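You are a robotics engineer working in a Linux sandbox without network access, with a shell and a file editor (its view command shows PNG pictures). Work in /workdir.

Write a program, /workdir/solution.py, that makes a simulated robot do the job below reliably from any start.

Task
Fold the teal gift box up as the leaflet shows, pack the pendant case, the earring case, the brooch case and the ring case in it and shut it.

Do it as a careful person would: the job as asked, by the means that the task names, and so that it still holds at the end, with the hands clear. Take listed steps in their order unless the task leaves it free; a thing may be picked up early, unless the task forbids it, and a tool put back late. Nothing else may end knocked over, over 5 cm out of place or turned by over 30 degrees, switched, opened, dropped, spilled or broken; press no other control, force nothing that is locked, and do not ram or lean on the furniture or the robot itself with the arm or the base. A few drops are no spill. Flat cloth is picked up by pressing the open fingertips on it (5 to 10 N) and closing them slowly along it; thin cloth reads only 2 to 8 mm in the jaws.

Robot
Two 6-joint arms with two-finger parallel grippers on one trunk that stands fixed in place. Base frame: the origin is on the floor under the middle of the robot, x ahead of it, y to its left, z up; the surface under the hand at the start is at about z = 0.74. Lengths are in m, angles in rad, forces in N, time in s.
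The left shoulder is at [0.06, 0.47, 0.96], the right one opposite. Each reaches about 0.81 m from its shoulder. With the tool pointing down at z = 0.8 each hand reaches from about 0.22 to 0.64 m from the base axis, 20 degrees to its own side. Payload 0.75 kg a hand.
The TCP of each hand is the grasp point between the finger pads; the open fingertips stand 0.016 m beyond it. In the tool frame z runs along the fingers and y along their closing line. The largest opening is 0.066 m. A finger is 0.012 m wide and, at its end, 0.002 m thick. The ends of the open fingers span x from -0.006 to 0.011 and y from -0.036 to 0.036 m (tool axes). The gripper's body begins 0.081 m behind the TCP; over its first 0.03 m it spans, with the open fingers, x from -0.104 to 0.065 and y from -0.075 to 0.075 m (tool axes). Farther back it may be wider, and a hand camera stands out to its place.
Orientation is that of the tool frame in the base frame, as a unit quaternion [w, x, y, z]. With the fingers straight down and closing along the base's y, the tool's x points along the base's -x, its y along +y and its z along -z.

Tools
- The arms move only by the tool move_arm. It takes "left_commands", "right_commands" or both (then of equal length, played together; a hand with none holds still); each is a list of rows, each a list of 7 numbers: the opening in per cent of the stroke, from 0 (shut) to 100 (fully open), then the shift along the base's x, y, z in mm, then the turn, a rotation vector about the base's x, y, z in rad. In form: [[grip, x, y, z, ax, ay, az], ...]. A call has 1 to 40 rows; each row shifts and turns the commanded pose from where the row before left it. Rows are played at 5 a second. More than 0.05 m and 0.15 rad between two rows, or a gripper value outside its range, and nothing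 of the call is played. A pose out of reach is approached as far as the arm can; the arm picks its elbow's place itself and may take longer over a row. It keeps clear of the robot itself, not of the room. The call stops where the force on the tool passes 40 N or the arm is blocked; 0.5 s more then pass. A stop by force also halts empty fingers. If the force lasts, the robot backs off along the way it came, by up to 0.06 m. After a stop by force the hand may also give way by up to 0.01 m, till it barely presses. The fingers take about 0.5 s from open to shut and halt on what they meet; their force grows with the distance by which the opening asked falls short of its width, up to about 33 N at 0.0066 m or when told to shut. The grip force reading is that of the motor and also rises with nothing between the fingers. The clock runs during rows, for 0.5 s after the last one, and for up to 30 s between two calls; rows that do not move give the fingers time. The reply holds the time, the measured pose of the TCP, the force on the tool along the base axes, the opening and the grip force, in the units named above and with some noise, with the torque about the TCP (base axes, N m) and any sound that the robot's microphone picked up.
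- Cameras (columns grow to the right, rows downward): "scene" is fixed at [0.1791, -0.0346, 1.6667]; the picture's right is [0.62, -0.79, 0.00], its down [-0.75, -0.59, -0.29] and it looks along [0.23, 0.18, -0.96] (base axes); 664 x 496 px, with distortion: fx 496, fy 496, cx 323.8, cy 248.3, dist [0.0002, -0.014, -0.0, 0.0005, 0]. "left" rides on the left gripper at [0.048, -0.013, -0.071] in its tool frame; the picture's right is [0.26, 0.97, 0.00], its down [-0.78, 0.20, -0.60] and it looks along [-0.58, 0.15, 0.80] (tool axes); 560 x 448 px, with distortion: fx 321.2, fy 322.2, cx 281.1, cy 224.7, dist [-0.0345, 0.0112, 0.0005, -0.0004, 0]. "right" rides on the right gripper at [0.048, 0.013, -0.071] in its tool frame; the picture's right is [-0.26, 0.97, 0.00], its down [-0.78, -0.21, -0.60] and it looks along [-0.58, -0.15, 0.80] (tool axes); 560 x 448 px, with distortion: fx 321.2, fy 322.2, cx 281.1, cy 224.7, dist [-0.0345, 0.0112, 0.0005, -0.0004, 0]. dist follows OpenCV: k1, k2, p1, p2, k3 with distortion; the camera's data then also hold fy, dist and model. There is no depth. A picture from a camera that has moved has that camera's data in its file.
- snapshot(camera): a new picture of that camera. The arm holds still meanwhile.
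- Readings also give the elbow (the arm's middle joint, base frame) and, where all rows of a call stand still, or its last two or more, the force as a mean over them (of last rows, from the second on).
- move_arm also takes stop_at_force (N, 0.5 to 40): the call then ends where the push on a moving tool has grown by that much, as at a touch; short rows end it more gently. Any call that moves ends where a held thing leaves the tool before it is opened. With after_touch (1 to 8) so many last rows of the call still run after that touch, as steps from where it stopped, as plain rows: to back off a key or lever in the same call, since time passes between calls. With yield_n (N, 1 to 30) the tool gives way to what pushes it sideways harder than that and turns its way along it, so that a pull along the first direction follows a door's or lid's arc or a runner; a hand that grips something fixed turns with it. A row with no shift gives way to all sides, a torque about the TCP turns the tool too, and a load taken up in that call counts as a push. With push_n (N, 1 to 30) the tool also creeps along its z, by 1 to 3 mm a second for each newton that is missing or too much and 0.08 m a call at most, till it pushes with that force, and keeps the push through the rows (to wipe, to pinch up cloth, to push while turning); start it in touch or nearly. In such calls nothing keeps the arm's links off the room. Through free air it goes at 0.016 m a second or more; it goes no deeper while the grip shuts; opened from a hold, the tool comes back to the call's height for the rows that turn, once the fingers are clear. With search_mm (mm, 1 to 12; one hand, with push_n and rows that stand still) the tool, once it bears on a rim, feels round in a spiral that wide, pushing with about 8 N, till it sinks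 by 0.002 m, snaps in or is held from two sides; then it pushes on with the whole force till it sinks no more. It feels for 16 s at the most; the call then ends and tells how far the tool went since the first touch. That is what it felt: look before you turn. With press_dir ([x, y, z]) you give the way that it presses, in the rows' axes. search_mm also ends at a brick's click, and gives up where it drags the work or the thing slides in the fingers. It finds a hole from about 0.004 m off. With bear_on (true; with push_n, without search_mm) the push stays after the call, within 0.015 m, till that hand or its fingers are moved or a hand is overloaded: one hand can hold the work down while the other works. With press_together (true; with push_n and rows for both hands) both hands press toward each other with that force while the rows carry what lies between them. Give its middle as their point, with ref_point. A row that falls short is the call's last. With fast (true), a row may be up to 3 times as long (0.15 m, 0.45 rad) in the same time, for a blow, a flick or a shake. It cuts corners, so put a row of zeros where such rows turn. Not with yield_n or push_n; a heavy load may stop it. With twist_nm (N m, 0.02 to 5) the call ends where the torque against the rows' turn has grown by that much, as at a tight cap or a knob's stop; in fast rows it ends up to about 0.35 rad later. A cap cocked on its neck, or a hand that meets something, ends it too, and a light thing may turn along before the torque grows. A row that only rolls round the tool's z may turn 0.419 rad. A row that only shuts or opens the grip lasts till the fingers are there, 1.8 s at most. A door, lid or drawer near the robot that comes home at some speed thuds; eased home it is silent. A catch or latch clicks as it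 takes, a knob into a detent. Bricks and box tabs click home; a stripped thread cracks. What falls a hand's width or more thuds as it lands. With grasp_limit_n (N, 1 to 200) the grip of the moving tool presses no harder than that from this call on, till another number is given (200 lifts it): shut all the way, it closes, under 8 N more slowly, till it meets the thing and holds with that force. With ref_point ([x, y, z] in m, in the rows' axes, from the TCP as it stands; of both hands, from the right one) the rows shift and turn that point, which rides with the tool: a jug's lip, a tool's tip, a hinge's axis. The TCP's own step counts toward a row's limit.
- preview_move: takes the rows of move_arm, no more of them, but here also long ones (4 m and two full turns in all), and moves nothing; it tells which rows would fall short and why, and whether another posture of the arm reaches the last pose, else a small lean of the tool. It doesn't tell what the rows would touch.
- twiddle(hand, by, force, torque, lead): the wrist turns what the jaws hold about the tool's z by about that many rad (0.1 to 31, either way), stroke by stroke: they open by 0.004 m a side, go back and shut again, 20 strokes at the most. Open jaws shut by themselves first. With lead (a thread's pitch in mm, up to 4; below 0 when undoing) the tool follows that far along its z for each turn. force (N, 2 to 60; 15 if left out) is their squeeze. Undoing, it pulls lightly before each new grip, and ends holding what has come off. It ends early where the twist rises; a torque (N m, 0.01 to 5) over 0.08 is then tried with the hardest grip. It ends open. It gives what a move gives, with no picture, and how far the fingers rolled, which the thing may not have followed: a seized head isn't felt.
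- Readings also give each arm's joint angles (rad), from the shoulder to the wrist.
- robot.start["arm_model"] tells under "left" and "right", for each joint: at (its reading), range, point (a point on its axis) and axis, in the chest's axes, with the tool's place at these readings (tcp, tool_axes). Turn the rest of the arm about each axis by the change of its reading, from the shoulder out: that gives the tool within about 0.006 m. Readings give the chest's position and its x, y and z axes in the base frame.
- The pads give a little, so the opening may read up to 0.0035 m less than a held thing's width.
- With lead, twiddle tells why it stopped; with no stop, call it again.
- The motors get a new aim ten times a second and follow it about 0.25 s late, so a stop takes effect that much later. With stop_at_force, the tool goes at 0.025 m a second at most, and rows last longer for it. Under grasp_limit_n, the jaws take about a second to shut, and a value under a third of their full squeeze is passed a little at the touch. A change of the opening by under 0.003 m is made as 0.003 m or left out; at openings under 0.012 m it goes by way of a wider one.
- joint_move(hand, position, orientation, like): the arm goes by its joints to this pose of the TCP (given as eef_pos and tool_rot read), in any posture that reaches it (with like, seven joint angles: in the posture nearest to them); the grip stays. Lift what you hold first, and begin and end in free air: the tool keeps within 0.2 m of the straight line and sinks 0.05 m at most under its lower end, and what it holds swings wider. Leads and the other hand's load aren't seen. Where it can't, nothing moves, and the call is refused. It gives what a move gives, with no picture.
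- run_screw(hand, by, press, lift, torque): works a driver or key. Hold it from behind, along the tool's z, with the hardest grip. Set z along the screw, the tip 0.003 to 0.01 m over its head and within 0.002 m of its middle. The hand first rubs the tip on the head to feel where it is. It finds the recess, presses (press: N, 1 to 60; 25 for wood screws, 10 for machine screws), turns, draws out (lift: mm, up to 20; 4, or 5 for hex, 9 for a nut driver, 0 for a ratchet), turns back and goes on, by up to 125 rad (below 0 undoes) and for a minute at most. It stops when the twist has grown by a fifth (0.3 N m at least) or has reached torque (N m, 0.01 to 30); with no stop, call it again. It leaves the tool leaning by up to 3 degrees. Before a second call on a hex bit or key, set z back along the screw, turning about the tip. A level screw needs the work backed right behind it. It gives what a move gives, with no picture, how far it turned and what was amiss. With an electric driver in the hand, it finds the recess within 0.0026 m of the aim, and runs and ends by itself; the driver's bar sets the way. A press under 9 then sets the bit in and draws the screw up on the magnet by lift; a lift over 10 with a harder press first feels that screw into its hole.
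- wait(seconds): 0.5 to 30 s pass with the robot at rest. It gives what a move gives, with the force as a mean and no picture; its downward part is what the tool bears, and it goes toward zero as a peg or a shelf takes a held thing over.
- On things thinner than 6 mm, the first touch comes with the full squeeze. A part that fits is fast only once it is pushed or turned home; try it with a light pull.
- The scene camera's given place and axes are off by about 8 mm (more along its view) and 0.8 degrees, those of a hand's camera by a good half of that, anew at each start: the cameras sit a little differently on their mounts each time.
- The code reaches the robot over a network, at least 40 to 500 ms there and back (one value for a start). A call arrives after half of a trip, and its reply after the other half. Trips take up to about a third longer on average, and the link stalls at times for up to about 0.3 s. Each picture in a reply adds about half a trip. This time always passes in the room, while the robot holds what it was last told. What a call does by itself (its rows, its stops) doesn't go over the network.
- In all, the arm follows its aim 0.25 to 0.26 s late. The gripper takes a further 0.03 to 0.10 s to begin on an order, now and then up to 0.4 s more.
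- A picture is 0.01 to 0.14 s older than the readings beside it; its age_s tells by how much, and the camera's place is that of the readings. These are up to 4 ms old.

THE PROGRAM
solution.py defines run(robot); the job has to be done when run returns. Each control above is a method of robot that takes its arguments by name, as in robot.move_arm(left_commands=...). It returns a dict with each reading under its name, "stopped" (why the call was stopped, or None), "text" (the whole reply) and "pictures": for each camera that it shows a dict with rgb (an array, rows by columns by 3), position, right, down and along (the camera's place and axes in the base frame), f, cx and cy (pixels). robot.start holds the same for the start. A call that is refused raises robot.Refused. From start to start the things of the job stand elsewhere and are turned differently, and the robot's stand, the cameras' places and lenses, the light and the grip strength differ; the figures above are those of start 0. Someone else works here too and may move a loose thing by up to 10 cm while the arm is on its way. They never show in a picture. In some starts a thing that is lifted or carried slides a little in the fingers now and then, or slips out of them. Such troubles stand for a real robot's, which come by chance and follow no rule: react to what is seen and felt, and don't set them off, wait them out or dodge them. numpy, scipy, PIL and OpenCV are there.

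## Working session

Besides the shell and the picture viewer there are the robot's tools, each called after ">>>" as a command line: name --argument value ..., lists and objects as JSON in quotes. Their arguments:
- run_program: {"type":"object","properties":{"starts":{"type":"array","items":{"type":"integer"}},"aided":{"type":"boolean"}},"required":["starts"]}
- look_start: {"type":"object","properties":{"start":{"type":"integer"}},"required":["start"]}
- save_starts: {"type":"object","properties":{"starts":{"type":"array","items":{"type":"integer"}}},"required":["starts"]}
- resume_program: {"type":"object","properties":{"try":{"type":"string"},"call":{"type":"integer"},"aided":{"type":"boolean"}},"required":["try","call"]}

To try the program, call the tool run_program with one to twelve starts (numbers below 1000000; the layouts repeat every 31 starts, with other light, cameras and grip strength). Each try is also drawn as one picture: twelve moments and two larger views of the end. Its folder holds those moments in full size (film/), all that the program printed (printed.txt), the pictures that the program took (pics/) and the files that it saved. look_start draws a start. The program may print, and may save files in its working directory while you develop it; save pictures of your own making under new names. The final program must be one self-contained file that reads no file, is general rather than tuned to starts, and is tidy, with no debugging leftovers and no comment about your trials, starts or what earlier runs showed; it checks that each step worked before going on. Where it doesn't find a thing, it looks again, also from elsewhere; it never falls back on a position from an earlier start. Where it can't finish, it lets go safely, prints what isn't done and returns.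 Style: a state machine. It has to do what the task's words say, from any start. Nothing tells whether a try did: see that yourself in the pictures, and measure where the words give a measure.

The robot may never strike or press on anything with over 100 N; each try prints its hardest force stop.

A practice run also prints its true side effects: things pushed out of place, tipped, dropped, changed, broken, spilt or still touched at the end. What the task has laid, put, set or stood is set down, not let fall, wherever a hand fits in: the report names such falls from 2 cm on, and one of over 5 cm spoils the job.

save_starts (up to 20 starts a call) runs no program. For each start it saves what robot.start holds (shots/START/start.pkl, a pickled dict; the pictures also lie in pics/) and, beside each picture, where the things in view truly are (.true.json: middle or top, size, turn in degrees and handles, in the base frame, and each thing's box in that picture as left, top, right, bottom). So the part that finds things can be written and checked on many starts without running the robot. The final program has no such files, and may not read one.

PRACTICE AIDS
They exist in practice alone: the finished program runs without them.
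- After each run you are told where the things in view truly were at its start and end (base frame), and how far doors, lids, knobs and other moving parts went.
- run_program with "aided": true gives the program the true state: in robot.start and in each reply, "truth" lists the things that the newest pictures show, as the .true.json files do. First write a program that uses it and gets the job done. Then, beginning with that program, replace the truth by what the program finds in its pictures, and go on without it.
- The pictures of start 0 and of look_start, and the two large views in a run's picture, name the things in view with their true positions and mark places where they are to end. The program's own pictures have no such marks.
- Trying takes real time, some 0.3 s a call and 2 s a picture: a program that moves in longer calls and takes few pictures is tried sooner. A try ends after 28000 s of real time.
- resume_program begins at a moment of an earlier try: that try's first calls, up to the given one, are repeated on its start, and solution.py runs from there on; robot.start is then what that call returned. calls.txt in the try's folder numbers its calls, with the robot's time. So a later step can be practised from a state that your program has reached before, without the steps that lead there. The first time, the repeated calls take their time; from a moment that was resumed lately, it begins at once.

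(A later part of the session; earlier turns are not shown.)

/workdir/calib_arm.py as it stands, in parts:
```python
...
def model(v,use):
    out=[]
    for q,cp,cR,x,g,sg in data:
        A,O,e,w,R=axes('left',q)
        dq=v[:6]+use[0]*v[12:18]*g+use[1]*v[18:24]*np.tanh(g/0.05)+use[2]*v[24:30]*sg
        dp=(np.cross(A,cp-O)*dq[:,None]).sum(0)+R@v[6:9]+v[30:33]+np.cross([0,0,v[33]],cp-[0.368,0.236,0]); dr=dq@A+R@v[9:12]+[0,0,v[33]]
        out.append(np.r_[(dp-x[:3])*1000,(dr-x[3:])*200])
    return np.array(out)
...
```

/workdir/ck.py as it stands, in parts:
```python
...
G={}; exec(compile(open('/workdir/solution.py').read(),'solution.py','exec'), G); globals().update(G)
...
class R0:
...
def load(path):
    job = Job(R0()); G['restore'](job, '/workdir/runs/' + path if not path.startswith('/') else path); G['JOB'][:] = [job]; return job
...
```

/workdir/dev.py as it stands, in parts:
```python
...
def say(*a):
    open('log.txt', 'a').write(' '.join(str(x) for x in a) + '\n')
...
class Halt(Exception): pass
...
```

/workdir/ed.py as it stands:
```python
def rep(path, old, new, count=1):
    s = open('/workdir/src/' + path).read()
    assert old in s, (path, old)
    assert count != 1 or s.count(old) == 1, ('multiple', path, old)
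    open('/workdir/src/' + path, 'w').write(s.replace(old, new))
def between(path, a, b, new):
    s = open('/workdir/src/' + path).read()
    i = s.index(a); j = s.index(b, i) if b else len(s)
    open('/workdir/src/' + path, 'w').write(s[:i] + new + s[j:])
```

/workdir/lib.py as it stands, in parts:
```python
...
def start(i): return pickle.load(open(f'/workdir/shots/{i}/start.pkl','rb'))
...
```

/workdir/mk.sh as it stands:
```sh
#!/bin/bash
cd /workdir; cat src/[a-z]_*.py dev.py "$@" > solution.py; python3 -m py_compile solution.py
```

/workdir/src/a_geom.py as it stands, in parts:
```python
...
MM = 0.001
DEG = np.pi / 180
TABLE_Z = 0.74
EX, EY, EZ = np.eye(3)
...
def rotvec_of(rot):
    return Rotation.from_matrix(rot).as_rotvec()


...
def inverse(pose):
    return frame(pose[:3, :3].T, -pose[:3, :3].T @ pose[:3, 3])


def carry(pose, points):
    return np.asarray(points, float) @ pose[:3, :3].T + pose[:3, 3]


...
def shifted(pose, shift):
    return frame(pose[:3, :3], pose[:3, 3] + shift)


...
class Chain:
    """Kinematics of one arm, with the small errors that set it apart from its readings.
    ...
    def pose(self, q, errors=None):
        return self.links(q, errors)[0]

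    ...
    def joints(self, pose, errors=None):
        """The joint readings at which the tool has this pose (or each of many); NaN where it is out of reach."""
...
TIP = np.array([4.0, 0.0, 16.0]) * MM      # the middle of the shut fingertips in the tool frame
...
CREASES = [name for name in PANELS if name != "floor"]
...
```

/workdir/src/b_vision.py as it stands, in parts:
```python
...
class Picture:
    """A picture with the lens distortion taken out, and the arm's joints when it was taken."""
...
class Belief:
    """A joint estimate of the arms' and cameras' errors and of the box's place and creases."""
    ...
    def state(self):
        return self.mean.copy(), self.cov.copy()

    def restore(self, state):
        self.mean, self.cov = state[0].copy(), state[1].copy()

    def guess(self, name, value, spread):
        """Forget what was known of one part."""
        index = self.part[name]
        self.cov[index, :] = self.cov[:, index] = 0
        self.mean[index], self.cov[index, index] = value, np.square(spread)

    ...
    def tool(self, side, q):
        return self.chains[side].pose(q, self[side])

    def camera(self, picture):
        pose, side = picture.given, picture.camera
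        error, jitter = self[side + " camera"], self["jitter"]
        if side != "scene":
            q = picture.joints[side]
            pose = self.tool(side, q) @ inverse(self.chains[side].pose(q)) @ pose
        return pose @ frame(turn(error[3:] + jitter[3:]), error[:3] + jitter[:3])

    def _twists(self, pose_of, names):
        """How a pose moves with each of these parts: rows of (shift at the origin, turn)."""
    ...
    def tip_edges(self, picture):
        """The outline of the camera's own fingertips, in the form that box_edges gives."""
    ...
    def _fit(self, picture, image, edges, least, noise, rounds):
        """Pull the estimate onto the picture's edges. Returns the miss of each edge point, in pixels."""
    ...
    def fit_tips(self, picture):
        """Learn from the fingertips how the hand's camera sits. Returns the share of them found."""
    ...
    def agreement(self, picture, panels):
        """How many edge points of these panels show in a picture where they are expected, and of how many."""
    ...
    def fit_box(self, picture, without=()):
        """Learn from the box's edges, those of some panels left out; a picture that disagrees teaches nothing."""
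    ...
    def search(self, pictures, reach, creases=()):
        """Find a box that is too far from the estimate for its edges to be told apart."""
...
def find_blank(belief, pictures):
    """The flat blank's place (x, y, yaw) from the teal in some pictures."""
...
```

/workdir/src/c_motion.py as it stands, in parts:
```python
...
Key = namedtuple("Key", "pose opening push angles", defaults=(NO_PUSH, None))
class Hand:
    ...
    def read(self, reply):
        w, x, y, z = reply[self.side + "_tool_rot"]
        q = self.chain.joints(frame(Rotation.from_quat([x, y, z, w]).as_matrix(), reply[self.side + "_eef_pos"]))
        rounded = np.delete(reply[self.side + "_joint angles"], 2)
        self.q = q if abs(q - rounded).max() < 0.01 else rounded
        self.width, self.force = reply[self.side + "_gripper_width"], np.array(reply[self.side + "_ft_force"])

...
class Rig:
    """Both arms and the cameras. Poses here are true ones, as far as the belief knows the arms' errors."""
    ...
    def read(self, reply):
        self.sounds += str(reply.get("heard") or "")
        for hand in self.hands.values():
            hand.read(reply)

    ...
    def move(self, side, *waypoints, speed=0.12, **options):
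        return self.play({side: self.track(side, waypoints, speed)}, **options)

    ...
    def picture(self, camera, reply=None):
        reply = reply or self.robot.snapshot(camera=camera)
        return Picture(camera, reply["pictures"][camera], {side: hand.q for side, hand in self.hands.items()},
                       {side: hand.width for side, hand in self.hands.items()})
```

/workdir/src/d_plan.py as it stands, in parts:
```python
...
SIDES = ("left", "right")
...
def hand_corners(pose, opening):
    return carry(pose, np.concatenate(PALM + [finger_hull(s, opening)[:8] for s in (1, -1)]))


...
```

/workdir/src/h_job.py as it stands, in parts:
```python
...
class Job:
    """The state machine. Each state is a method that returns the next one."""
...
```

View /workdir/m.jpg

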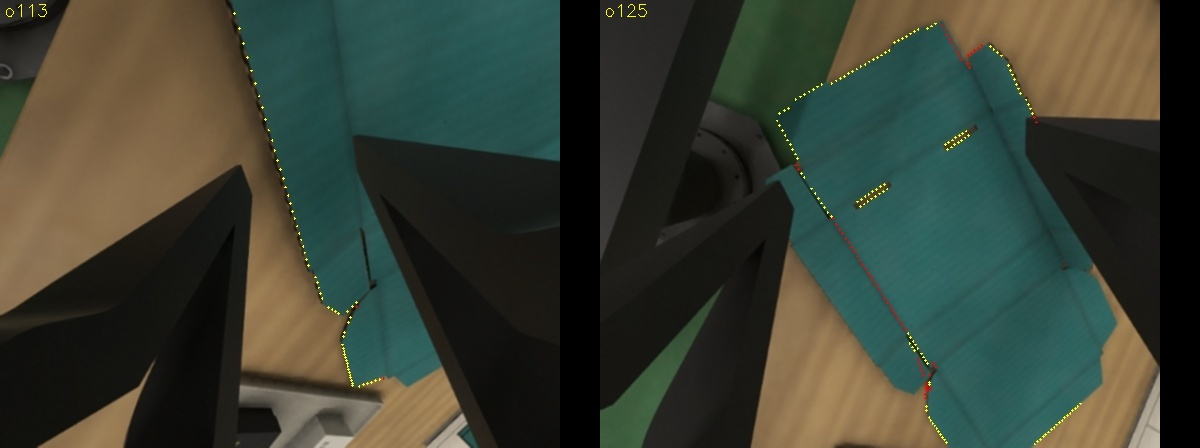

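```bash
cd /workdir; cat > sw.py <<'E'
import sys,re,glob
pat=sys.argv[2] if len(sys.argv)>2 else r'fold the (\w+ side|\w+ wing|flap|front) up'
for d in sorted(glob.glob('runs/%s'%sys.argv[1])):
    L=open(d+'/log.txt').read().split('\n'); out=[]
    idx=[i for i,l in enumerate(L) if ' PLAN ' in l]+[len(L)]
    for a,b in zip(idx,idx[1:]):
        m=re.search(pat,L[a])
        if not m or not re.search(r'\]\s*$',L[a]) or not re.search(r'\)\]\s*$|\[\]\s*$',L[a]): continue
        args=re.search(r'(left|right) ([-\d.]+) \[([^\]]*)\]',L[a][m.end():])
        tr=[l.split('|')[1].split('OFF')[0].split()[6:8] for l in L[a+1:b] if '| T' in l]
        tr=[t for t in tr if t]
        if not tr: continue
        v=[float(x) for x in args[3].split(',')]
        vals=[float(t[1].strip('?')) for t in tr if t[1]!='-']
        out.append('%s:%s%s l%.0f p%.0f %.0f>%.0f>%.0f%s'%(L[a].split()[0],tr[0][0],args[1][0],v[2]*57.3,v[3]*57.3,vals[0],max(vals),vals[-1],' TR' if any('TROUBLE' in l for l in L[a:b]) else ''))
    print(d[5:],' | '.join(out))
E
python3 sw.py '070*'
```

```text
070_start12 38:Lsl l22 p-15 17>136>79 | 57:Lsl l22 p-15 79>138>82 | 106:Rsr l22 p0 18>18>18 | 128:Lsl l32 p0 82>82>82 TR | 139:Rsr l22 p0 18>18>18 | 158:Lsl l32 p0 82>82>82
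070_start15 40:Lsr l22 p0 15>139>82 | 72:Rsl l22 p-15 16>132>78 | 91:Rsl l22 p0 78>139>84 | 204:frr l22 p-30 -0>67>38 | 284:frr l22 p0 36>86>48 | 461:Lwl l32 p0 13>160>94 | 522:Rwr l22 p0 13>153>90 | 545:flapr l22 p0 16>100>60
070_start26 39:Lsl l32 p15 19>135>79 | 68:Rsr l32 p15 18>138>82 | 87:Lsl l32 p15 79>140>85 | 162:Rsr l32 p15 76>143>87 | 253:frr l32 p15 -1>78>43
070_start28 
070_start31 38:Lsl l32 p0 21>137>81 | 73:Lsl l32 p0 81>140>86 | 111:Rsr l32 p15 21>142>84
070_start34 37:Lsl l32 p0 18>136>80 | 76:Rsr l32 p15 19>139>83 | 96:Rsr l32 p15 83>142>86 | 232:frr l32 p0 0>79>44
070_start35 39:Lsl l32 p15 20>138>81 | 71:Lsl l32 p15 81>141>87 | 87:Rsr l22 p30 22>140>82 | 239:frr l32 p-15 0>0>0 | 257:frr l32 p-15 0>80>45 | 428:Lwl l22 p-15 19>156>93 | 447:flapr l32 p0 19>104>60 | 477:Rwr l32 p-15 25>168>98
070_start36 61:Lsl l32 p15 21>135>79 | 80:Lsl l32 p0 79>140>85 | 110:Rsr l32 p0 21>140>83 | 240:frr l32 p0 -0>78>43 | 434:Lwl l22 p0 23>160>96 | 453:flapr l32 p0 20>104>61 | 485:Rwr l22 p-15 19>164>97
070_start37 40:Lsl l32 p15 20>140>83 | 67:Rsr l32 p0 21>140>83 | 219:frr l22 p15 -0>79>44 | 414:Lwl l22 p0 20>161>95 | 434:Rwr l32 p0 20>166>98 | 466:flapr l32 p0 22>103>60 | 594:Rwr l32 p15 97>97>97 TR
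070_start7 43:Lsl l32 p15 20>137>81 | 83:Rsr l32 p0 22>140>83
070_start8 
070_start9 54:Rsl l22 p-30 20>136>80 | 73:Rsl l22 p-30 80>138>83 | 102:Lsr l22 p0 18>139>82
```

```bash
cd /workdir; cat > x0.py <<'E'
Job.SETBACKS=2; Job.TRIES=1
RESUME='/workdir/runs/070_start12/ck_106.pkl'; SPLIT=('fold',)
_settle = Rig.settle
def settle(rig, side, *a, **k):
    _settle(rig, side, *a, **k)
    aim = rig.aim(side); op = rig.hands[side].opening
    low = lambda p: hand_corners(p, op)[:, 2].min() - TABLE_Z
    say('low before', low(rig.pose(side)) * 1000)
    rig.move(side, Key(shifted(aim, -low(aim) * EZ), op), speed=0.03)
    for f in (4, 8, 12):
        rig.move(side, Key(rig.aim(side), op, -f * EZ)); say('touch', f, low(rig.pose(side)) * 1000, rig.hands[side].force)
    rig.move(side, Key(aim, op)); _settle(rig, side)
Rig.settle = settle
_ex = Job.examine
def ex(job): _ex(job); raise Halt('x')
Job.examine = ex
E
./mk.sh x0.py
```

```text
(no output)
```

>>> resume_program --try "070_start12" --call 106 --aided true

```text
start 12: the program ran to its end; ended at 374 s after 39 calls; force stops 0; side effects: none; picture: runs/071_start12/film.png
truly, at the start (base frame, m): teal gift box middle [0.38, 0.149, 0.741], turned 180.0 degrees; pendant case middle [0.4, -0.165, 0.752], turned -86.0 degrees; teal gift box inside top [0.38, 0.147, 0.743], turned 180.0 degrees; earring case middle [0.4, -0.247, 0.752], turned -96.0 degrees; brooch case middle [0.48, -0.165, 0.752], turned -93.0 degrees; ring case middle [0.48, -0.247, 0.752], turned -82.0 degrees; order tray middle [0.44, -0.205, 0.744], turned -90.0 degrees; teal gift box lid flap middle [0.378, -0.097, 0.741], turned to 0.0 degrees (shut 90.0, open 0.0); teal gift box lid middle [0.378, -0.02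, 0.741], turned to 0.0 degrees (shut 90.0, open 0.0); teal gift box right lid wing middle [0.282, -0.022, 0.741], turned to 0.0 degrees (shut 90.0, open 0.0); teal gift box left lid wing middle [0.475, -0.023, 0.741], turned to 0.0 degrees (shut 90.0, open 0.0); teal gift box right back ear middle [0.273, 0.063, 0.741], turned to 0.0 degrees (shut 90.0, open 0.0); teal gift box back wall middle [0.379, 0.062, 0.741], turned to -0.0 degrees (shut 90.0, open 0.0); teal gift box right side middle [0.273, 0.149, 0.741], turned to 0.0 degrees (shut 90.0, open 0.0); teal gift box left back ear middle [0.485, 0.062, 0.741], turned to 0.0 degrees (shut 90.0, open 0.0); teal gift box right front ear middle [0.274, 0.237, 0.741], turned to -0.0 degrees (shut 90.0, open 0.0)
truly, at the end (base frame, m): teal gift box middle [0.384, 0.105, 0.741], turned -127.0 degrees; pendant case middle [0.402, -0.167, 0.752], turned -87.0 degrees; teal gift box inside top [0.385, 0.104, 0.743], turned -127.0 degrees; earring case middle [0.401, -0.249, 0.752], turned -97.0 degrees; brooch case middle [0.482, -0.168, 0.752], turned -94.0 degrees; ring case middle [0.481, -0.25, 0.752], turned -83.0 degrees; teal gift box right front ear middle [0.25, 0.073, 0.748], turned to 0.1 degrees (shut 90.0, open 0.0); teal gift box wall top middle [0.295, 0.171, 0.742], turned to -0.0 degrees (shut 90.0, open 0.0); teal gift box inner wall middle [0.277, 0.185, 0.742], turned to -0.0 degrees (shut 90.0, open 0.0); teal gift box front wall middle [0.314, 0.157, 0.742], turned to 0.3 degrees (shut 90.0, open 0.0); teal gift box right side middle [0.32, 0.02, 0.748], turned to 17.8 degrees (shut 90.0, open 0.0); teal gift box left front ear middle [0.366, 0.229, 0.761], turned to -0.8 degrees (shut 90.0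, open 0.0); teal gift box right back ear middle [0.39, -0.031, 0.748], turned to 1.1 degrees (shut 90.0, open 0.0); teal gift box left side middle [0.437, 0.176, 0.761], turned to 82.3 degrees (shut 90.0, open 0.0); polishing cloth middle [0.508, -0.447, 0.756], its own corners [[0.424, -0.413, 0.741], [0.404, -0.495, 0.742], [0.574, -0.445, 0.741], [0.545, -0.322, 0.741]], 32% lying open; teal gift box back wall middle [0.453, 0.053, 0.741], turned to 0.0 degrees (shut 90.0, open 0.0)
truly, parts that move: teal gift box lid flap turns from 90 (shut) to 0 (open) degrees: 0 at the start, 0 to 0 on the way, -0 at the end; teal gift box lid turns from 90 (shut) to 0 (open) degrees: 0 at the start, -0.1 to 0.1 on the way, 0 at the end; teal gift box right lid wing turns from 90 (shut) to 0 (open) degrees: 0 at the start, 0 to 0.2 on the way, 0.2 at the end; teal gift box left lid wing turns from 90 (shut) to 0 (open) degrees: 0 at the start, 0 to 0.2 on the way, 0.2 at the end; teal gift box right back ear turns from 90 (shut) to 0 (open) degrees: 0 at the start, 0 to 1.4 on the way, 1.1 at the end; teal gift box back wall turns from 90 (shut) to 0 (open) degrees: -0 at the start, -0 to 0.3 on the way, 0 at the end; teal gift box right side turns from 90 (shut) to 0 (open) degrees: 0 at the start, 0 to 17.8 on the way, 17.8 at the end; teal gift box left back ear turns from 90 (shut) to 0 (open) degrees: 0 at the start, -6.6 to 0.1 on the way, -0.7 at the end
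```

```bash
cd /workdir; ./L 106 150 | cut -c1-140
```

```text
106 PLAN 1s fold the right side up right 0.36 [2.601, 0.0, 0.384, 0.0, -1.0] [([-62, -42, 19], [0.0, 0.0, 3.142])] 
108 look l ok 46/46 0.99 B 379 106 y-126.8 | y-127 t0 Rs 18 
111 f [18] l [-58 -42 4] miss [0.2 0. 0.7] F [-1 0 20] w 0.0 | y-127 t0 Rs 18
113 look r ok 66/66 0.99 B 385 109 y-127.0 | y-127 t0 Rs 18 
114 f [18] r [116 1 14] miss [ 1. 0.9 -1.2] F [7 0 2] w 30.0 | y-127 t0 Rs 18
low before 7.792204895901156
touch 4 -3.421722928337423 [0.8 2.3 2.2]
touch 8 -8.800654505051519 [-0.3 -1.4 1.2]
touch 12 -11.481552807115492 [1.1 1. 1.8]
126 h [18] r [106 0 11] miss [-0.8 -0.1 0.6] F [6 1 1] w 30.0 | y-127 t0 Rs 18
127 h [40] r [88 1 20] miss [-6.2 0.6 7.1] F [6 1 0] w 30.0 | y-127 t0 Rs 18
128 h [62] r [82 0 38] miss [-6. 0.3 6.8] F [ 1 -1 -3] w 30.0 | y-127 t0 Rs 18
129 h [83] r [73 0 41] miss [-4.1 0.5 4.7] F [8 1 1] w 30.0 | y-127 t0 Rs 18
130 h [105] r [63 1 38] miss [-2.7 1.2 1.8] F [8 1 0] w 30.0 | y-127 t0 Rs 18
131 h [127] r [55 1 30] miss [-0.6 1. -1.3] F [8 2 1] w 30.0 | y-127 t0 Rs 18
132 h [149] r [49 1 20] miss [ 1. 1.2 -4. ] F [8 0 2] w 30.0 | y-127 t0 Rs 18
134 h [138] r [52 3 27] miss [ 0.6 3.1 -1.2] F [-8 -2 -2] w 30.0 | y-127 t0 Rs 18
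135 h [116] r [60 2 34] miss [-0.5 2. -0.4] F [-8 -2 -2] w 30.0 | y-127 t0 Rs 18
136 h [94] r [71 2 36] miss [-0.6 2. -0.4] F [-8 -1 -3] w 30.0 | y-127 t0 Rs 18
137 h [73] r [82 3 33] miss [-0.5 2.6 -0.8] F [-8 -1 -2] w 30.0 | y-127 t0 Rs 18
142 look r ok 150/207 0.99 B 384 108 y-126.4 Rs 86 ['Rs 18(4)'] | y-127 t0 Rs 18 OFF [('Ls', 75, '82'), ('Rs', 86, '18'), ('RB', -15, '1')]
145 look l ok 152/167 0.99 B 382 107 y-126.4 Rs 20 ['Rs 24(4)'] | y-127 t0 Rs 18 OFF [('Ls', 76, '82'), ('RB', -14, '1')]
halt before x
END 145 {} [] Ls 82 Rs 18 LF -1 RF 0 LB -1? RB 1 fr 0 top -0 in -0 bk 0 lid 0? Lw 0? Rw 0? flap -0?
```

```bash
cd /workdir; ls runs/070_start12/pics | head -12; ls runs/070_start12/pics | wc -l; cat runs/070_start12/pics/*_right.json | head -c 700; echo; head -8 runs/070_start12/calls.txt | cut -c1-150; cat lib.py | head -40; head -30 calib_arm.py
```

```text
000_left.json
000_left.png
000_right.json
000_right.png
000_scene.json
000_scene.png
006_right.json
006_right.png
009_right.json
009_right.png
012_right.json
012_right.png
80
{"position": [0.3308, -0.1655, 1.0447], "right": [0.2547, 0.967, -0.0096], "down": [0.7809, -0.1998, 0.5918], "along": [0.5703, -0.1582, -0.806], "f": 321.2, "cx": 281.1, "cy": 224.7, "fy": 322.2, "dist": [-0.0345, 0.0112, 0.0005, -0.0004, 0], "model": "radial", "age_s": 0.07}{"position": [0.2292, 0.1857, 0.9149], "right": [0.7498, 0.3759, 0.5445], "down": [0.3186, -0.9263, 0.2009], "along": [0.5799, 0.0228, -0.8144], "f": 321.2, "cx": 281.1, "cy": 224.7, "fy": 322.2, "dist": [-0.0345, 0.0112, 0.0005, -0.0004, 0], "model": "radial", "age_s": 0.095}{"position": [0.5399, -0.0124, 0.9416], "right": [0.5961, -0.2451, -0.7646], "down": [-0.6523, -0.7032, -0.2833], "along": [-0.4682, 0.6675, -0.57
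1 1.0 s joint_move
2 2.0 s joint_move
3 7.9 s move_arm
4 12.1 s move_arm
5 12.4 s snapshot
6 18.1 s move_arm
7 18.4 s snapshot
8 23.5 s move_arm
import numpy as np, cv2, json, pickle
from scipy.spatial.transform import Rotation as Rot
def K(p): return np.array([[p['f'],0,p['cx']],[0,p.get('fy',p['f']),p['cy']],[0,0,1.]])
def camR(p): return np.array([p['right'],p['down'],p['along']],float).T
def rays(p,uv):
    n=cv2.undistortPoints(np.asarray(uv,float).reshape(-1,1,2),K(p),np.array(p['dist'],float)).reshape(-1,2)
    return np.c_[n,np.ones(len(n))]@camR(p).T
def onplane(p,uv,z):
    d=rays(p,uv); o=np.array(p['position']); return o+d*((z-o[2])/d[:,2:3])
def project(p,P):
    Q=(np.asarray(P,float).reshape(-1,3)-np.array(p['position']))@camR(p)
    return cv2.projectPoints(Q,np.zeros(3),np.zeros(3),K(p),np.array(p['dist'],float))[0].reshape(-1,2)
def start(i): return pickle.load(open(f'/workdir/shots/{i}/start.pkl','rb'))
def truth(i):
    T={}
    for c in ('scene','left','right'):
        for t in json.load(open(f'/workdir/shots/{i}/pics/000_{c}.true.json'))['things']: T[t['name']]=t
    return T
from lib import *; from kin import *
from scipy.optimize import least_squares
np.set_printoptions(precision=2,suppress=True,linewidth=200)
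L=pickle.load(open('runs/005_start0/log.pkl','rb')); X,s,H=pickle.load(open('v/cal.pkl','rb'))
def axes(h,q):
    s=SG[h]; R1=Rz(s*q[0]); R2=R1@Ry(q[1]); e=SH[h]+R2@[0.05955,0,0.3]; R3=R2@Ry(q[2]); w=e+R3@[0,0,0.3]; R4=R3@Rz(s*q[3]); R5=R4@Ry(q[4]); R6=R5@Rz(s*q[5])
    A=np.array([s*R1[:,2],R1[:,1],R1[:,1],s*R3[:,2],R4[:,1],s*R5[:,2]]); O=np.array([SH[h],SH[h],e,w,w,w])
    return A,O,e,w,R6
def grav(h,q):
    A,O,e,w,R=axes(h,q)
    m=[(0.8,SH[h]+(e-SH[h])*0.7,1),(0.75,e+(w-e)*0.5,2),(0.85,w+R@[-0.005,0,0.07],5)]
    return np.array([sum(A[j]@np.cross(c-O[j],[0,0,-9.81*mm]) for mm,c,last in m if j<=last) for j in range(6)])
data=[]
prev=None
for k in range(18):
    c,r,last,cmd=L[k]; p=r['pictures'][c]
    q=ik(c,last[c+'_eef_pos'],q2R(last[c+'_tool_rot'])); P,R,_,_=fk(c,q)
    Rt=q2R(last[c+'_tool_rot']); pt=np.array(last[c+'_eef_pos'])
    data.append((q,p['position'],camR(p),X[k],grav(c,q),np.sign(ik(c,*cmd[c])-q)))
    if 0: print('fk vs read',(P-pt)*1000,Rot.from_matrix(R@Rt.T).as_rotvec()*1000, grav(c,q))
def model(v,use):
    out=[]
    for q,cp,cR,x,g,sg in data:
        A,O,e,w,R=axes('left',q)
        dq=v[:6]+use[0]*v[12:18]*g+use[1]*v[18:24]*np.tanh(g/0.05)+use[2]*v[24:30]*sg
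        dp=(np.cross(A,cp-O)*dq[:,None]).sum(0)+R@v[6:9]+v[30:33]+np.cross([0,0,v[33]],cp-[0.368,0.236,0]); dr=dq@A+R@v[9:12]+[0,0,v[33]]
        out.append(np.r_[(dp-x[:3])*1000,(dr-x[3:])*200])
    return np.array(out)
Wm=[np.linalg.cholesky(np.linalg.inv(np.linalg.inv(h)+np.diag([0.0002]*3+[0.001]*3)**2)).T for h in H]
def white(r): return np.array([w@(x/np.repeat([1000,200],3)) for w,x in zip(Wm,r)])
```

```bash
cd /workdir; cat > pp.py <<'E'
from ck import *
import glob, json, os
from PIL import Image
def pictures_of(run):
    d='/workdir/runs/'+run; C=pickle.load(open(d+'/calls.pkl','rb')); fs=sorted(f for f in glob.glob(d+'/pics/*.png') if '/000_' not in f)
    r=R0(); rig=Rig(r); out={}; k=0; T={}
    def mk(f,cam):
        data=json.load(open(f[:-4]+'.json')); data['rgb']=np.array(Image.open(f).convert('RGB'))
        return Picture(cam,data,J,W)
    first=True
    for n,name,kw,rep in C:
        if name!='snapshot' and 'left_eef_pos' in rep:
            rig.read(rep)
        if name=='snapshot':
            J={s:h.q for s,h in rig.hands.items()}; W={s:h.width for s,h in rig.hands.items()}
            t=rep.get('truth'); t=t['things'] if isinstance(t,dict) else t or []
            T={**T,**{x['name']:x for x in t}}
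            assert kw['camera'] in fs[k], (n,fs[k])
            out[n]=(lambda f=fs[k],cam=kw['camera'],J=J,W=W: Picture(cam,{**json.load(open(f[:-4]+'.json')),'rgb':np.array(Image.open(f).convert('RGB'))},J,W), kw['camera'], T); k+=1
    # start pictures: joints from the camera's place
    starts=[]
    for cam in ('left','right','scene'):
        data=json.load(open(d+'/pics/000_%s.json'%cam)); data['rgb']=np.array(Image.open(d+'/pics/000_%s.png'%cam).convert('RGB')); starts.append((cam,data))
    s0=lib.start(0); J={}
    for cam,data in starts[:2]:
        r0=Rig(R0()); p0=r0.picture(cam,s0); mount=inverse(Chain(cam).pose(r0.hands[cam].q))@p0.given
        given=Picture(cam,data,{},{}).given; J[cam]=Chain(cam).joints(given@inverse(mount))
    return [Picture(c,dt,J,{'left':.066,'right':.066}) for c,dt in starts], out, C
def first_look(starts):
    B=Belief()
    for p in starts[:2]: B.fit_tips(p)
    B.guess('place',find_blank(B,starts),[0.02,0.02,0.06]); [B.fit_box(p) for p in starts]
    return B
E
cat > t36.py <<'E'
from pp import *
np.set_printoptions(precision=1,suppress=True,linewidth=200)
starts,P,C=pictures_of('070_start12')
q=[np.delete(r['right_joint angles'],2) for n,_,_,r in C if n==114][0]
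def show(B,tag):
    tw=B._twists(lambda:B.tool('right',q),['right']); tip=carry(B.tool('right',q),TIP); Jt=tw[:,:3]+np.cross(tw[:,3:],tip)
    print(tag,'tip',tip*1000,'sd',np.sqrt(np.diag(Jt.T@B.cov@Jt))*1000,'place',B['place']*(1000,1000,57.3),'err',B['right']*1000,'mount',B['right camera']*1000)
job=load('070_start12/ck_106.pkl'); show(job.rig.belief,'online106')
job=load('070_start12/ck_29.pkl'); show(job.rig.belief,'online29')
B=first_look(starts); show(B,'first'); pics=[P[n][0]() for n in P if n<=29]
for p in pics: G['_take_in'](B,p); show(B,p.camera)
print('q',q); print(np.array([p.joints['right'] for p in pics[:5]]))
E
python3 t36.py
```

```text
online106 tip [316.4  16.  754. ] sd [1.3 1.3 0.5] place [ 382.7  106.8 -126.7] err [  4.4  13.9  -7.7  10.  -18.1  28.8   0.3  -7.5 -12.4   5.7   2.2  -0.7  -0.1] mount [  0.5   2.4  -6.8   3.2 -10.8  -2.5]
online29 tip [315.7  16.1 754.3] sd [1.8 1.9 0.6] place [ 376.6  148.1 -180.3] err [  4.8  15.3  -8.6   9.8 -18.6  28.7  -0.2  -7.3 -11.8   5.9   1.8  -0.7  -0. ] mount [  0.5   2.4  -7.1   3.5 -10.9  -2.7]
first tip [315.5   7.7 757.8] sd [7.  5.4 3.7] place [ 366.8  148.9 -179.6] err [-5.6  6.9  7.1  2.1 -3.5 12.1 -0.2 -0.  -0.3 -0.  -0.   0.   0. ] mount [ 0.1  3.4 -8.4 -1.6 -0.2  0.1]
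right tip [314.1  20.5 754.4] sd [4.7 3.6 1. ] place [ 373.5  157.7 -179.3] err [  7.1  11.3  -6.9  -5.3 -32.5  35.   -1.4  -2.4  -7.3   3.9   1.4   0.6  -0.1] mount [  1.5   4.6  -7.9  14.7 -12.5 -11.8]
right tip [320.   13.2 755.9] sd [3.3 2.6 0.8] place [ 399.4  129.3 -180. ] err [ -0.6   5.1 -10.7  -8.1  -5.5  52.    0.8  -5.2  -8.9   4.4   1.4   0.6  -0.1] mount [ 0.6  5.3 -7.8 20.6 -5.3 -8.4]
right tip [318.7  12.5 754.7] sd [2.8 2.4 0.7] place [ 380.3  137.8 -179.6] err [  0.3  -2.1  -1.7  -5.   -8.7  49.7   0.6  -5.7 -11.7   4.    2.3   0.4  -0.1] mount [ 0.7  4.9 -7.8 16.6 -6.1 -7.6]
right tip [315.5  15.3 753.2] sd [2.7 2.4 0.6] place [ 383.5  137.3 -179.9] err [  6.3   9.1  -3.8   9.  -14.9  37.6   0.4  -7.8 -14.7   5.9   2.5  -0.8  -0.2] mount [ 0.6  3.5 -7.5  5.1 -5.1 -8.8]
right tip [315.7  14.8 753. ] sd [2.4 2.2 0.6] place [ 379.6  144.3 -180.1] err [  5.6   8.3  -3.3   9.1 -14.2  37.    0.4  -8.2 -14.9   6.    2.6  -0.8  -0.2] mount [ 0.6  3.5 -7.5  4.4 -5.  -8.1]
left tip [315.9  12.9 753. ] sd [2.  2.  0.6] place [ 373.9  153.5 -180.3] err [  5.6   7.7  -3.    8.9 -14.2  36.8   0.7  -9.9 -15.    5.9   2.5  -0.7  -0.2] mount [ 0.6  3.5 -7.4  4.3 -5.2 -7.8]
left tip [316.8  12.7 753. ] sd [1.8 1.9 0.6] place [ 374.8  153.1 -180.4] err [  3.9   7.7  -3.    8.9 -14.2  36.7   0.6  -9.6 -15.    6.    2.5  -0.7  -0.1] mount [ 0.6  3.4 -7.4  4.2 -5.2 -7.7]
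left tip [316.6  14.  753. ] sd [1.8 1.9 0.6] place [ 373.9  151.7 -180.4] err [  3.9   7.9  -3.    8.9 -14.2  36.9   0.5  -8.4 -14.9   6.    2.6  -0.7  -0.2] mount [ 0.6  3.4 -7.4  4.2 -5.  -7.9]
left tip [316.   14.4 753. ] sd [1.8 1.9 0.6] place [ 374.4  151.1 -180.5] err [  5.1   7.9  -3.    8.9 -14.2  37.1   0.4  -8.3 -14.9   6.1   2.6  -0.7  -0.2] mount [ 0.6  3.4 -7.5  4.2 -4.9 -8. ]
left tip [315.9  14.4 753.1] sd [1.8 1.9 0.6] place [ 374.3  151.  -180.5] err [  5.3   8.   -3.    8.9 -14.2  37.    0.5  -8.3 -14.8   6.    2.6  -0.7  -0.2] mount [ 0.6  3.4 -7.5  4.2 -4.9 -8. ]
scene tip [315.9  14.3 753.1] sd [1.7 1.9 0.6] place [ 374.6  151.4 -180.4] err [  5.4   8.1  -3.    8.9 -14.2  37.    0.5  -8.4 -14.8   6.    2.6  -0.7  -0.2] mount [ 0.6  3.4 -7.5  4.2 -4.9 -8. ]
q [ 1.1  0.7  1.6 -0.1  0.5  1.8]
[[ 1.3  1.   0.9 -0.2  0.6  2.1]
 [ 0.6  0.9  1.1  1.6  0.9  1.9]
 [ 0.9  0.5  1.7  1.8  0.8  0.2]
 [ 0.9  0.9  0.8  0.1  1.5 -1.4]
 [ 1.2  0.8  1.1 -1.   0.5 -2.4]]
```

```bash
cd /workdir; cat >> pp.py <<'E'
THE=G['THEIRS']
def true_belief(B0,T):
    B=Belief(); B.restore(B0.state()); b=T['teal gift box']
    B.guess('place',[b['centre'][0],b['centre'][1],b['yaw']*DEG],[1e-5,1e-5,1e-5])
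    for k in CREASES:
        t=T.get('teal gift box '+THE.get(k,k))
        B.guess(k,t['now']*DEG if t else 0,0.3*DEG if t else 5*DEG)
    return B
def free_fit(B0,p,T):
    B=true_belief(B0,T); c=B.cov
    for name in ('left','right','left camera','right camera','scene camera'):
        B.guess(name,B[name],1e-6)
    B.JITTER=np.array([0.008]*3+[0.03]*3); B.guess('jitter',0,B.JITTER)
    ok=B.fit_box(p)
    if not ok: return None
    i=B.part['jitter']; return B.camera(p), B.cov[np.ix_(i,i)], B['jitter'].copy(), B.quality
E
cat > t37.py <<'E'
from pp import *
np.set_printoptions(precision=1,suppress=True,linewidth=200)
run=sys.argv[1]; side=sys.argv[2]
starts,P,C=pictures_of(run)
ck=sorted(int(f.split('ck_')[1][:-4]) for f in glob.glob('runs/%s/ck_*.pkl'%run))
B0=load('%s/ck_%d.pkl'%(run,ck[0])).rig.belief
for n,(f,cam,T) in P.items():
    if cam!=side or n>int(sys.argv[3]): continue
    p=f(); r=free_fit(B0,p,T)
    if r is None: print(n,'fail'); continue
    pose,cov,j,Q=r; B0.guess('jitter',0,1e-4); model=B0.camera(p)
    q=p.joints[side]; tipm=carry(B0.tool(side,q),TIP); tipf=carry(pose@inverse(model),tipm)
    print(n,'q',q,'cam-given',(pose-p.given)[:3,3]*1000,rotvec_of(pose[:3,:3]@p.given[:3,:3].T)*1000,'| tip-model',(tipf-tipm)*1000,'rot',rotvec_of(pose[:3,:3]@model[:3,:3].T)*1000,'sd',np.sqrt(np.diag(cov))[:3]*1000,Q[:2])
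E
python3 t37.py 070_start12 right 200; python3 t37.py 070_start12 left 60
```

```text
5 q [ 1.3  1.   0.9 -0.2  0.6  2.1] cam-given [ 3.  -2.4 -0.6] [ 25.7  37.3 -13.8] | tip-model [ 5.8 -3.1  0.7] rot [-0.7  4.8  1.1] sd [1.  0.7 0.4] (np.int64(170), 170)
7 fail
9 q [0.9 0.5 1.7 1.8 0.8 0.2] cam-given [ 3.9  1.  -9.5] [ 3.8 33.5 -8.1] | tip-model [-2.5  8.1 -2.2] rot [17.1 -0.9  7.2] sd [1.2 2.  0.6] (np.int64(198), 205)
11 q [ 0.9  0.9  0.8  0.1  1.5 -1.4] cam-given [ 0.7 11.5 -6.3] [ 18.3  -3.5 -22.6] | tip-model [-3.5 11.6 -1.7] rot [-0.8  9.9  9.1] sd [0.7 0.6 0.3] (np.int64(193), 201)
13 q [ 1.2  0.8  1.1 -1.   0.5 -2.4] cam-given [ -2.7  -1.2 -10.1] [56.3 26.6 -1.4] | tip-model [ 2.4  1.9 -5.2] rot [17.1 -6.7 -7.7] sd [2.2 1.9 0.7] (np.int64(117), 117)
41 q [ 1.1  0.8  1.3 -0.1  0.7  1.7] cam-given [ 1.2 -0.9 -5.2] [ 19.8   7.7 -33.5] | tip-model [ 3.5 -4.6 -2.8] rot [ -1.7 -12.4  -6.1] sd [0.8 0.8 0.4] (np.int64(116), 117)
60 q [ 1.1  0.8  1.3 -0.   0.7  1.6] cam-given [ 1.2 -1.1 -5.5] [ 19.8   7.1 -34.9] | tip-model [ 3.5 -4.8 -3.1] rot [ -0.9 -12.9  -7.1] sd [0.7 0.8 0.4] (np.int64(118), 119)
113 q [ 1.1  0.6  1.6 -0.2  0.5  1.8] cam-given [-3.1 -0.5 -3.9] [ 20.4  10.3 -31.1] | tip-model [-1.2 -3.6 -1.8] rot [ -2.8 -10.   -3.5] sd [1.9 1.4 6.1] (np.int64(78), 79)
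125 q [1.1 0.6 1.3 0.3 0.8 1.8] cam-given [-4.   1.1 -7.4] [ 11.2  10.7 -36.2] | tip-model [-3.7  0.  -7.2] rot [ -7.1 -16.1 -11.2] sd [1.6 0.7 0.4] (np.int64(201), 241)
131 q [ 0.9  0.8  1.3 -0.   0.7 -1.6] cam-given [-3.9 11.8 -5.1] [ 30.8   3.7 -33.3] | tip-model [-5.4 14.2 -0.2] rot [-0.4  7.8 -0.8] sd [0.4 0.4 0.2] (np.int64(153), 166)
146 q [ 1.1  0.6  1.6 -0.2  0.5  1.9] cam-given [-3.7 -0.6 -3.4] [ 19.9  12.7 -30.8] | tip-model [-2.1 -3.7 -1.5] rot [-3.3 -7.7 -3.1] sd [2.1 1.4 6.3] (np.int64(74), 75)
158 q [1.1 0.5 1.3 0.3 0.8 1.8] cam-given [-3.8  1.  -7.3] [ 10.7  11.2 -36. ] | tip-model [-3.7  0.1 -7.1] rot [ -7.8 -15.7 -10.9] sd [1.6 0.8 0.4] (np.int64(203), 240)
17 q [0.8 0.9 1.  0.1 1.9 0.1] cam-given [9.7 5.9 3. ] [ 36.1  32.9 -77.1] | tip-model [ 3.4 -3.2 -0.4] rot [14.3  0.4  1.7] sd [1.7 1.3 0.4] (np.int64(111), 111)
19 q [0.1 0.7 1.7 1.4 1.6 0.8] cam-given [-13.3  -4.8   6.7] [ -6.4 -63.8 -70. ] | tip-model [ 3.1 -1.7  1.8] rot [17.9 -1.6  5.4] sd [0.7 1.1 0.4] (np.int64(216), 216)
21 q [0.5 0.2 2.8 2.8 1.4 0.1] cam-given [ -6.4 -15.7  11.4] [ 25.5 -82.  -45. ] | tip-model [ 3.2 -0.4  2.1] rot [8.  6.7 9.7] sd [2.  1.3 0.5] (np.int64(184), 190)
23 q [0.7 0.2 1.9 0.2 0.3 3. ] cam-given [ -5.4 -15.2  -4.8] [ 83.9 -17.4 -83. ] | tip-model [ 3.9 -1.4 -1. ] rot [10.3 -1.8  5.5] sd [1.  0.9 0.4] (np.int64(258), 265)
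26 q [ 1.4  0.2  2.3 -1.8  1.  -1.3] cam-given [  0.3 -15.3   1.9] [ 59.9 -73.8 -29. ] | tip-model [ 4.8 -2.4 -0.3] rot [4.6 1.6 9.7] sd [0.8 1.2 0.3] (np.int64(245), 252)
31 q [ 0.7  0.8  1.2  0.1  1.1 -0.9] cam-given [11.6  5.   0.4] [ 47.4   7.3 -88.9] | tip-model [1.8 1.1 0.8] rot [ 1.6 -1.4  6.1] sd [0.5 1.3 0.9] (np.int64(125), 126)
38 q [ 0.9  0.6  1.7 -0.6  1.1 -0.3] cam-given [13.1 -2.8 10.9] [ 94.8  18.4 -59.3] | tip-model [ 0.6 -3.6  1.9] rot [18.3  5.6 10.5] sd [2.2 0.7 0.4] (np.int64(125), 125)
48 q [0.4 0.9 1.  0.4 1.4 2. ] cam-given [-10.4  -2.4   2.2] [   5.2    7.  -101.9] | tip-model [4.5 0.5 2.2] rot [-6.6 -3.2  0.6] sd [0.9 1.6 0.9] (np.int64(84), 86)
57 q [0.7 0.7 1.2 0.3 1.3 1.1] cam-given [-5.   8.3 -3.6] [  41.4    6.5 -100.2] | tip-model [ 3.9 -2.7 -0.7] rot [ 6.6  1.8 -0.3] sd [3.1 2.5 2.3] (np.int64(55), 59)
```

```bash
cd /workdir; cat > t38.py <<'E'
from pp import *
np.set_printoptions(precision=1,suppress=True,linewidth=200)
run=sys.argv[1]
starts,P,C=pictures_of(run)
ims=[]
for p in starts[:2]:
    B=Belief(); px0,_,_=B.tip_edges(p); sh=B.fit_tips(p); px,_,_=B.tip_edges(p)
    im=cv2.resize(np.ascontiguousarray((255*(p.rgb[...,::-1]/255)**0.6).astype(np.uint8)),None,fx=2,fy=2)
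    for u in px0: cv2.circle(im,tuple((2*u+.5).round().astype(int)),2,(0,0,255),-1)
    for u in px: cv2.circle(im,tuple((2*u+.5).round().astype(int)),2,(0,255,255),-1)
    ims.append(im[250:700]); print(p.camera,sh,B[p.camera+' camera']*1000)
cv2.imwrite('m.jpg',np.vstack(ims))
E
python3 t38.py 070_start12
```

```text
left 1.0 [ 6.1 -1.   1.  -0.2  2.8 -2.4]
right 0.4166666666666667 [ 0.1  3.4 -8.4 -1.3 -0.  -0.3]
```

View /workdir/m.jpg

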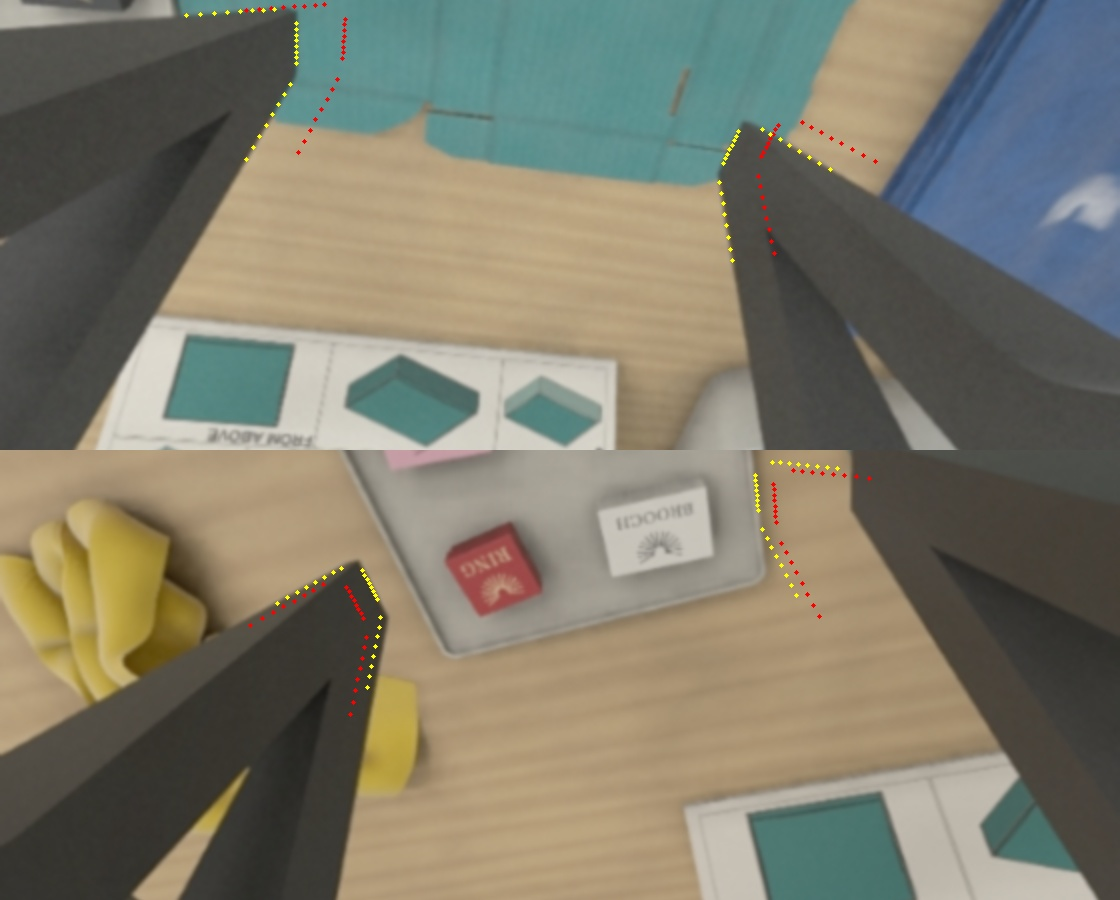

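```bash
cd /workdir; python3 - <<'E'
from ed import *
between('b_vision.py','    def fit_tips(self, picture):','    def agreement(','''    def fit_tips(self, picture):
        """Learn from the fingertips how the hand's camera sits. Returns whether they showed."""
        self.guess("jitter", 0, self.JITTER)
        light = picture.rgb.max(axis=2)
        finger = np.percentile(light[picture.height // 2:], 20)
        light = 40 * np.log(np.minimum(light, 2.5 * finger + 25) + 10)
        before, ends = self.state(), []
        for across, along in product((0, -5, 5), (0, 7, -7, 14, -14)):
            self.mean[self.part[picture.camera + " camera"][:3]] = np.array([across, 0, along]) * MM
            share = np.mean(self._fit(picture, light, lambda: self.tip_edges(picture), 4, 1.0, 8) < 1.2)
            ends.append((share, self.state()))
            self.restore(before)
            if share > 0.93:
                break
        share, state = max(ends, key=lambda end: end[0])
        self.quality = share, len(ends)
        if share > 0.75:
            self.restore(state)
        return share > 0.75

''')
E
echo "Job.SETBACKS=4; Job.TRIES=3" > x0.py; ./mk.sh x0.py; cat > t39.py <<'E'
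from pp import *
np.set_printoptions(precision=1,suppress=True,linewidth=200)
S=[]
for i in range(31):
    r=R0(); r.start=lib.start(i); rig=Rig(r); S.append((i,[rig.picture(c,r.start) for c in SIDES]))
for run in ('070_start31','070_start34','070_start35','070_start36','070_start37'): S.append((run[-2:],pictures_of(run)[0][:2]))
M=[]
for i,ps in S:
    o=[]
    for p in ps:
        B=Belief(); ok=B.fit_tips(p); M.append(B[p.camera+' camera']*1000); o.append('%.2f/%d %s'%(*B.quality,M[-1][:3]))
    print(i,' ; '.join(o))
print(np.std(M,axis=0))
E
python3 t39.py
```

```text
0 1.00/1 [ 4.  -1.7  3.9] ; 1.00/1 [ 0.9 -6.1 -4. ]
1 1.00/1 [-2.1  4.  11.5] ; 0.98/1 [ 6.  -1.3  5.5]
2 1.00/1 [-3.4  3.4 -7.5] ; 1.00/1 [-0.3 -5.6  2. ]
3 1.00/1 [-3.5 -4.  -3.8] ; 0.98/1 [-0.5  0.2  0.4]
4 1.00/1 [  2.3  -1.5 -14.1] ; 1.00/1 [ 0.7 -3.9  0.9]
5 1.00/1 [2.3 3.2 3.8] ; 0.92/15 [ 3.  -0.3  3.8]
6 1.00/1 [ 2.  -0.8  5.2] ; 0.67/15 [0. 0. 0.]
7 1.00/1 [ 1.6  0.2 -0.6] ; 1.00/1 [-0.1 -1.5 -6. ]
8 1.00/2 [-2.7  0.4 17.8] ; 1.00/1 [-4.  -0.5  1.8]
9 1.00/1 [-1.8 -1.5 -8.3] ; 1.00/1 [-0.6 -1.6 -7.2]
10 1.00/1 [-2.7 -2.7  1.8] ; 1.00/1 [ 0.4 -3.6 -3.2]
11 1.00/1 [-2.   6.2 12.1] ; 0.96/1 [-0.2 -3.9  8.3]
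12 1.00/1 [ 7.6 -0.3  1.5] ; 1.00/2 [-6.2 -0.1 10.7]
13 1.00/1 [-2.4 -8.1  4.7] ; 1.00/1 [-4.1 -3.8 -2.2]
14 1.00/1 [ 1.7  0.1 -2.5] ; 1.00/1 [-0.7 -1.7 -2.4]
15 1.00/1 [-0.6 -2.9  4.7] ; 1.00/1 [-3.   3.7  0.5]
16 1.00/1 [ -0.1   2.8 -12.8] ; 1.00/1 [-4.2 -0.2 10.5]
17 1.00/1 [-1.9 -3.9 -4.3] ; 1.00/1 [ 0.5  3.2 -1.9]
18 1.00/1 [-2.2 -0.7 -5.4] ; 0.90/15 [ 4.   2.9 -1.7]
19 1.00/1 [2.  3.2 2.9] ; 1.00/1 [-4.6 -0.3 -0.5]
20 1.00/1 [1.4 1.2 3.6] ; 1.00/1 [-1.6  0.1  0.5]
21 1.00/1 [ 0.2  0.9 -4. ] ; 0.94/1 [-3.6  1.7  0.2]
22 1.00/1 [-3.  -1.2 -7.3] ; 0.94/1 [-2.7 -1.   3.6]
23 1.00/1 [-3.4  0.8  4.5] ; 1.00/1 [-1.8  5.6  3.6]
24 1.00/1 [-1.4  2.7  2.6] ; 1.00/1 [ 1.2  1.6 10.8]
25 1.00/1 [ 0.3  2.9 -8.4] ; 0.92/15 [-2.7 -0.4 -0.3]
26 1.00/1 [ 0.2 -3.9 16.1] ; 0.85/15 [ 1.  -1.2  7.9]
27 1.00/1 [0.3 6.3 3.2] ; 1.00/1 [-1.3  3.2 -4.1]
28 1.00/1 [-2.1  0.7  0.6] ; 1.00/1 [-0.1 -6.   4.5]
29 1.00/1 [ 4.2 -2.2 13.5] ; 0.92/15 [ 2.6 -3.3 -1.2]
30 1.00/1 [-4.  -0.  -6.5] ; 0.96/1 [ 1.8 -6.5  0.9]
31 1.00/1 [-1.7 -6.5 -1.8] ; 1.00/1 [ 2.   0.4 -3.2]
34 1.00/1 [ 3.8  0.9 -8.1] ; 0.92/15 [-5.8  2.4  4.1]
35 1.00/1 [ 0.   1.6 -4.1] ; 1.00/1 [ 1.3 -0.7 -1.3]
36 1.00/1 [ 0.5 -3.3 -7. ] ; 1.00/1 [ 3.3 -1.3 -0.6]
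37 1.00/1 [ 2.  -0.9 -1.7] ; 1.00/1 [ 2.9 -2.4 -2.9]
[2.7 3.  6.3 1.4 1.5 4.2]
```

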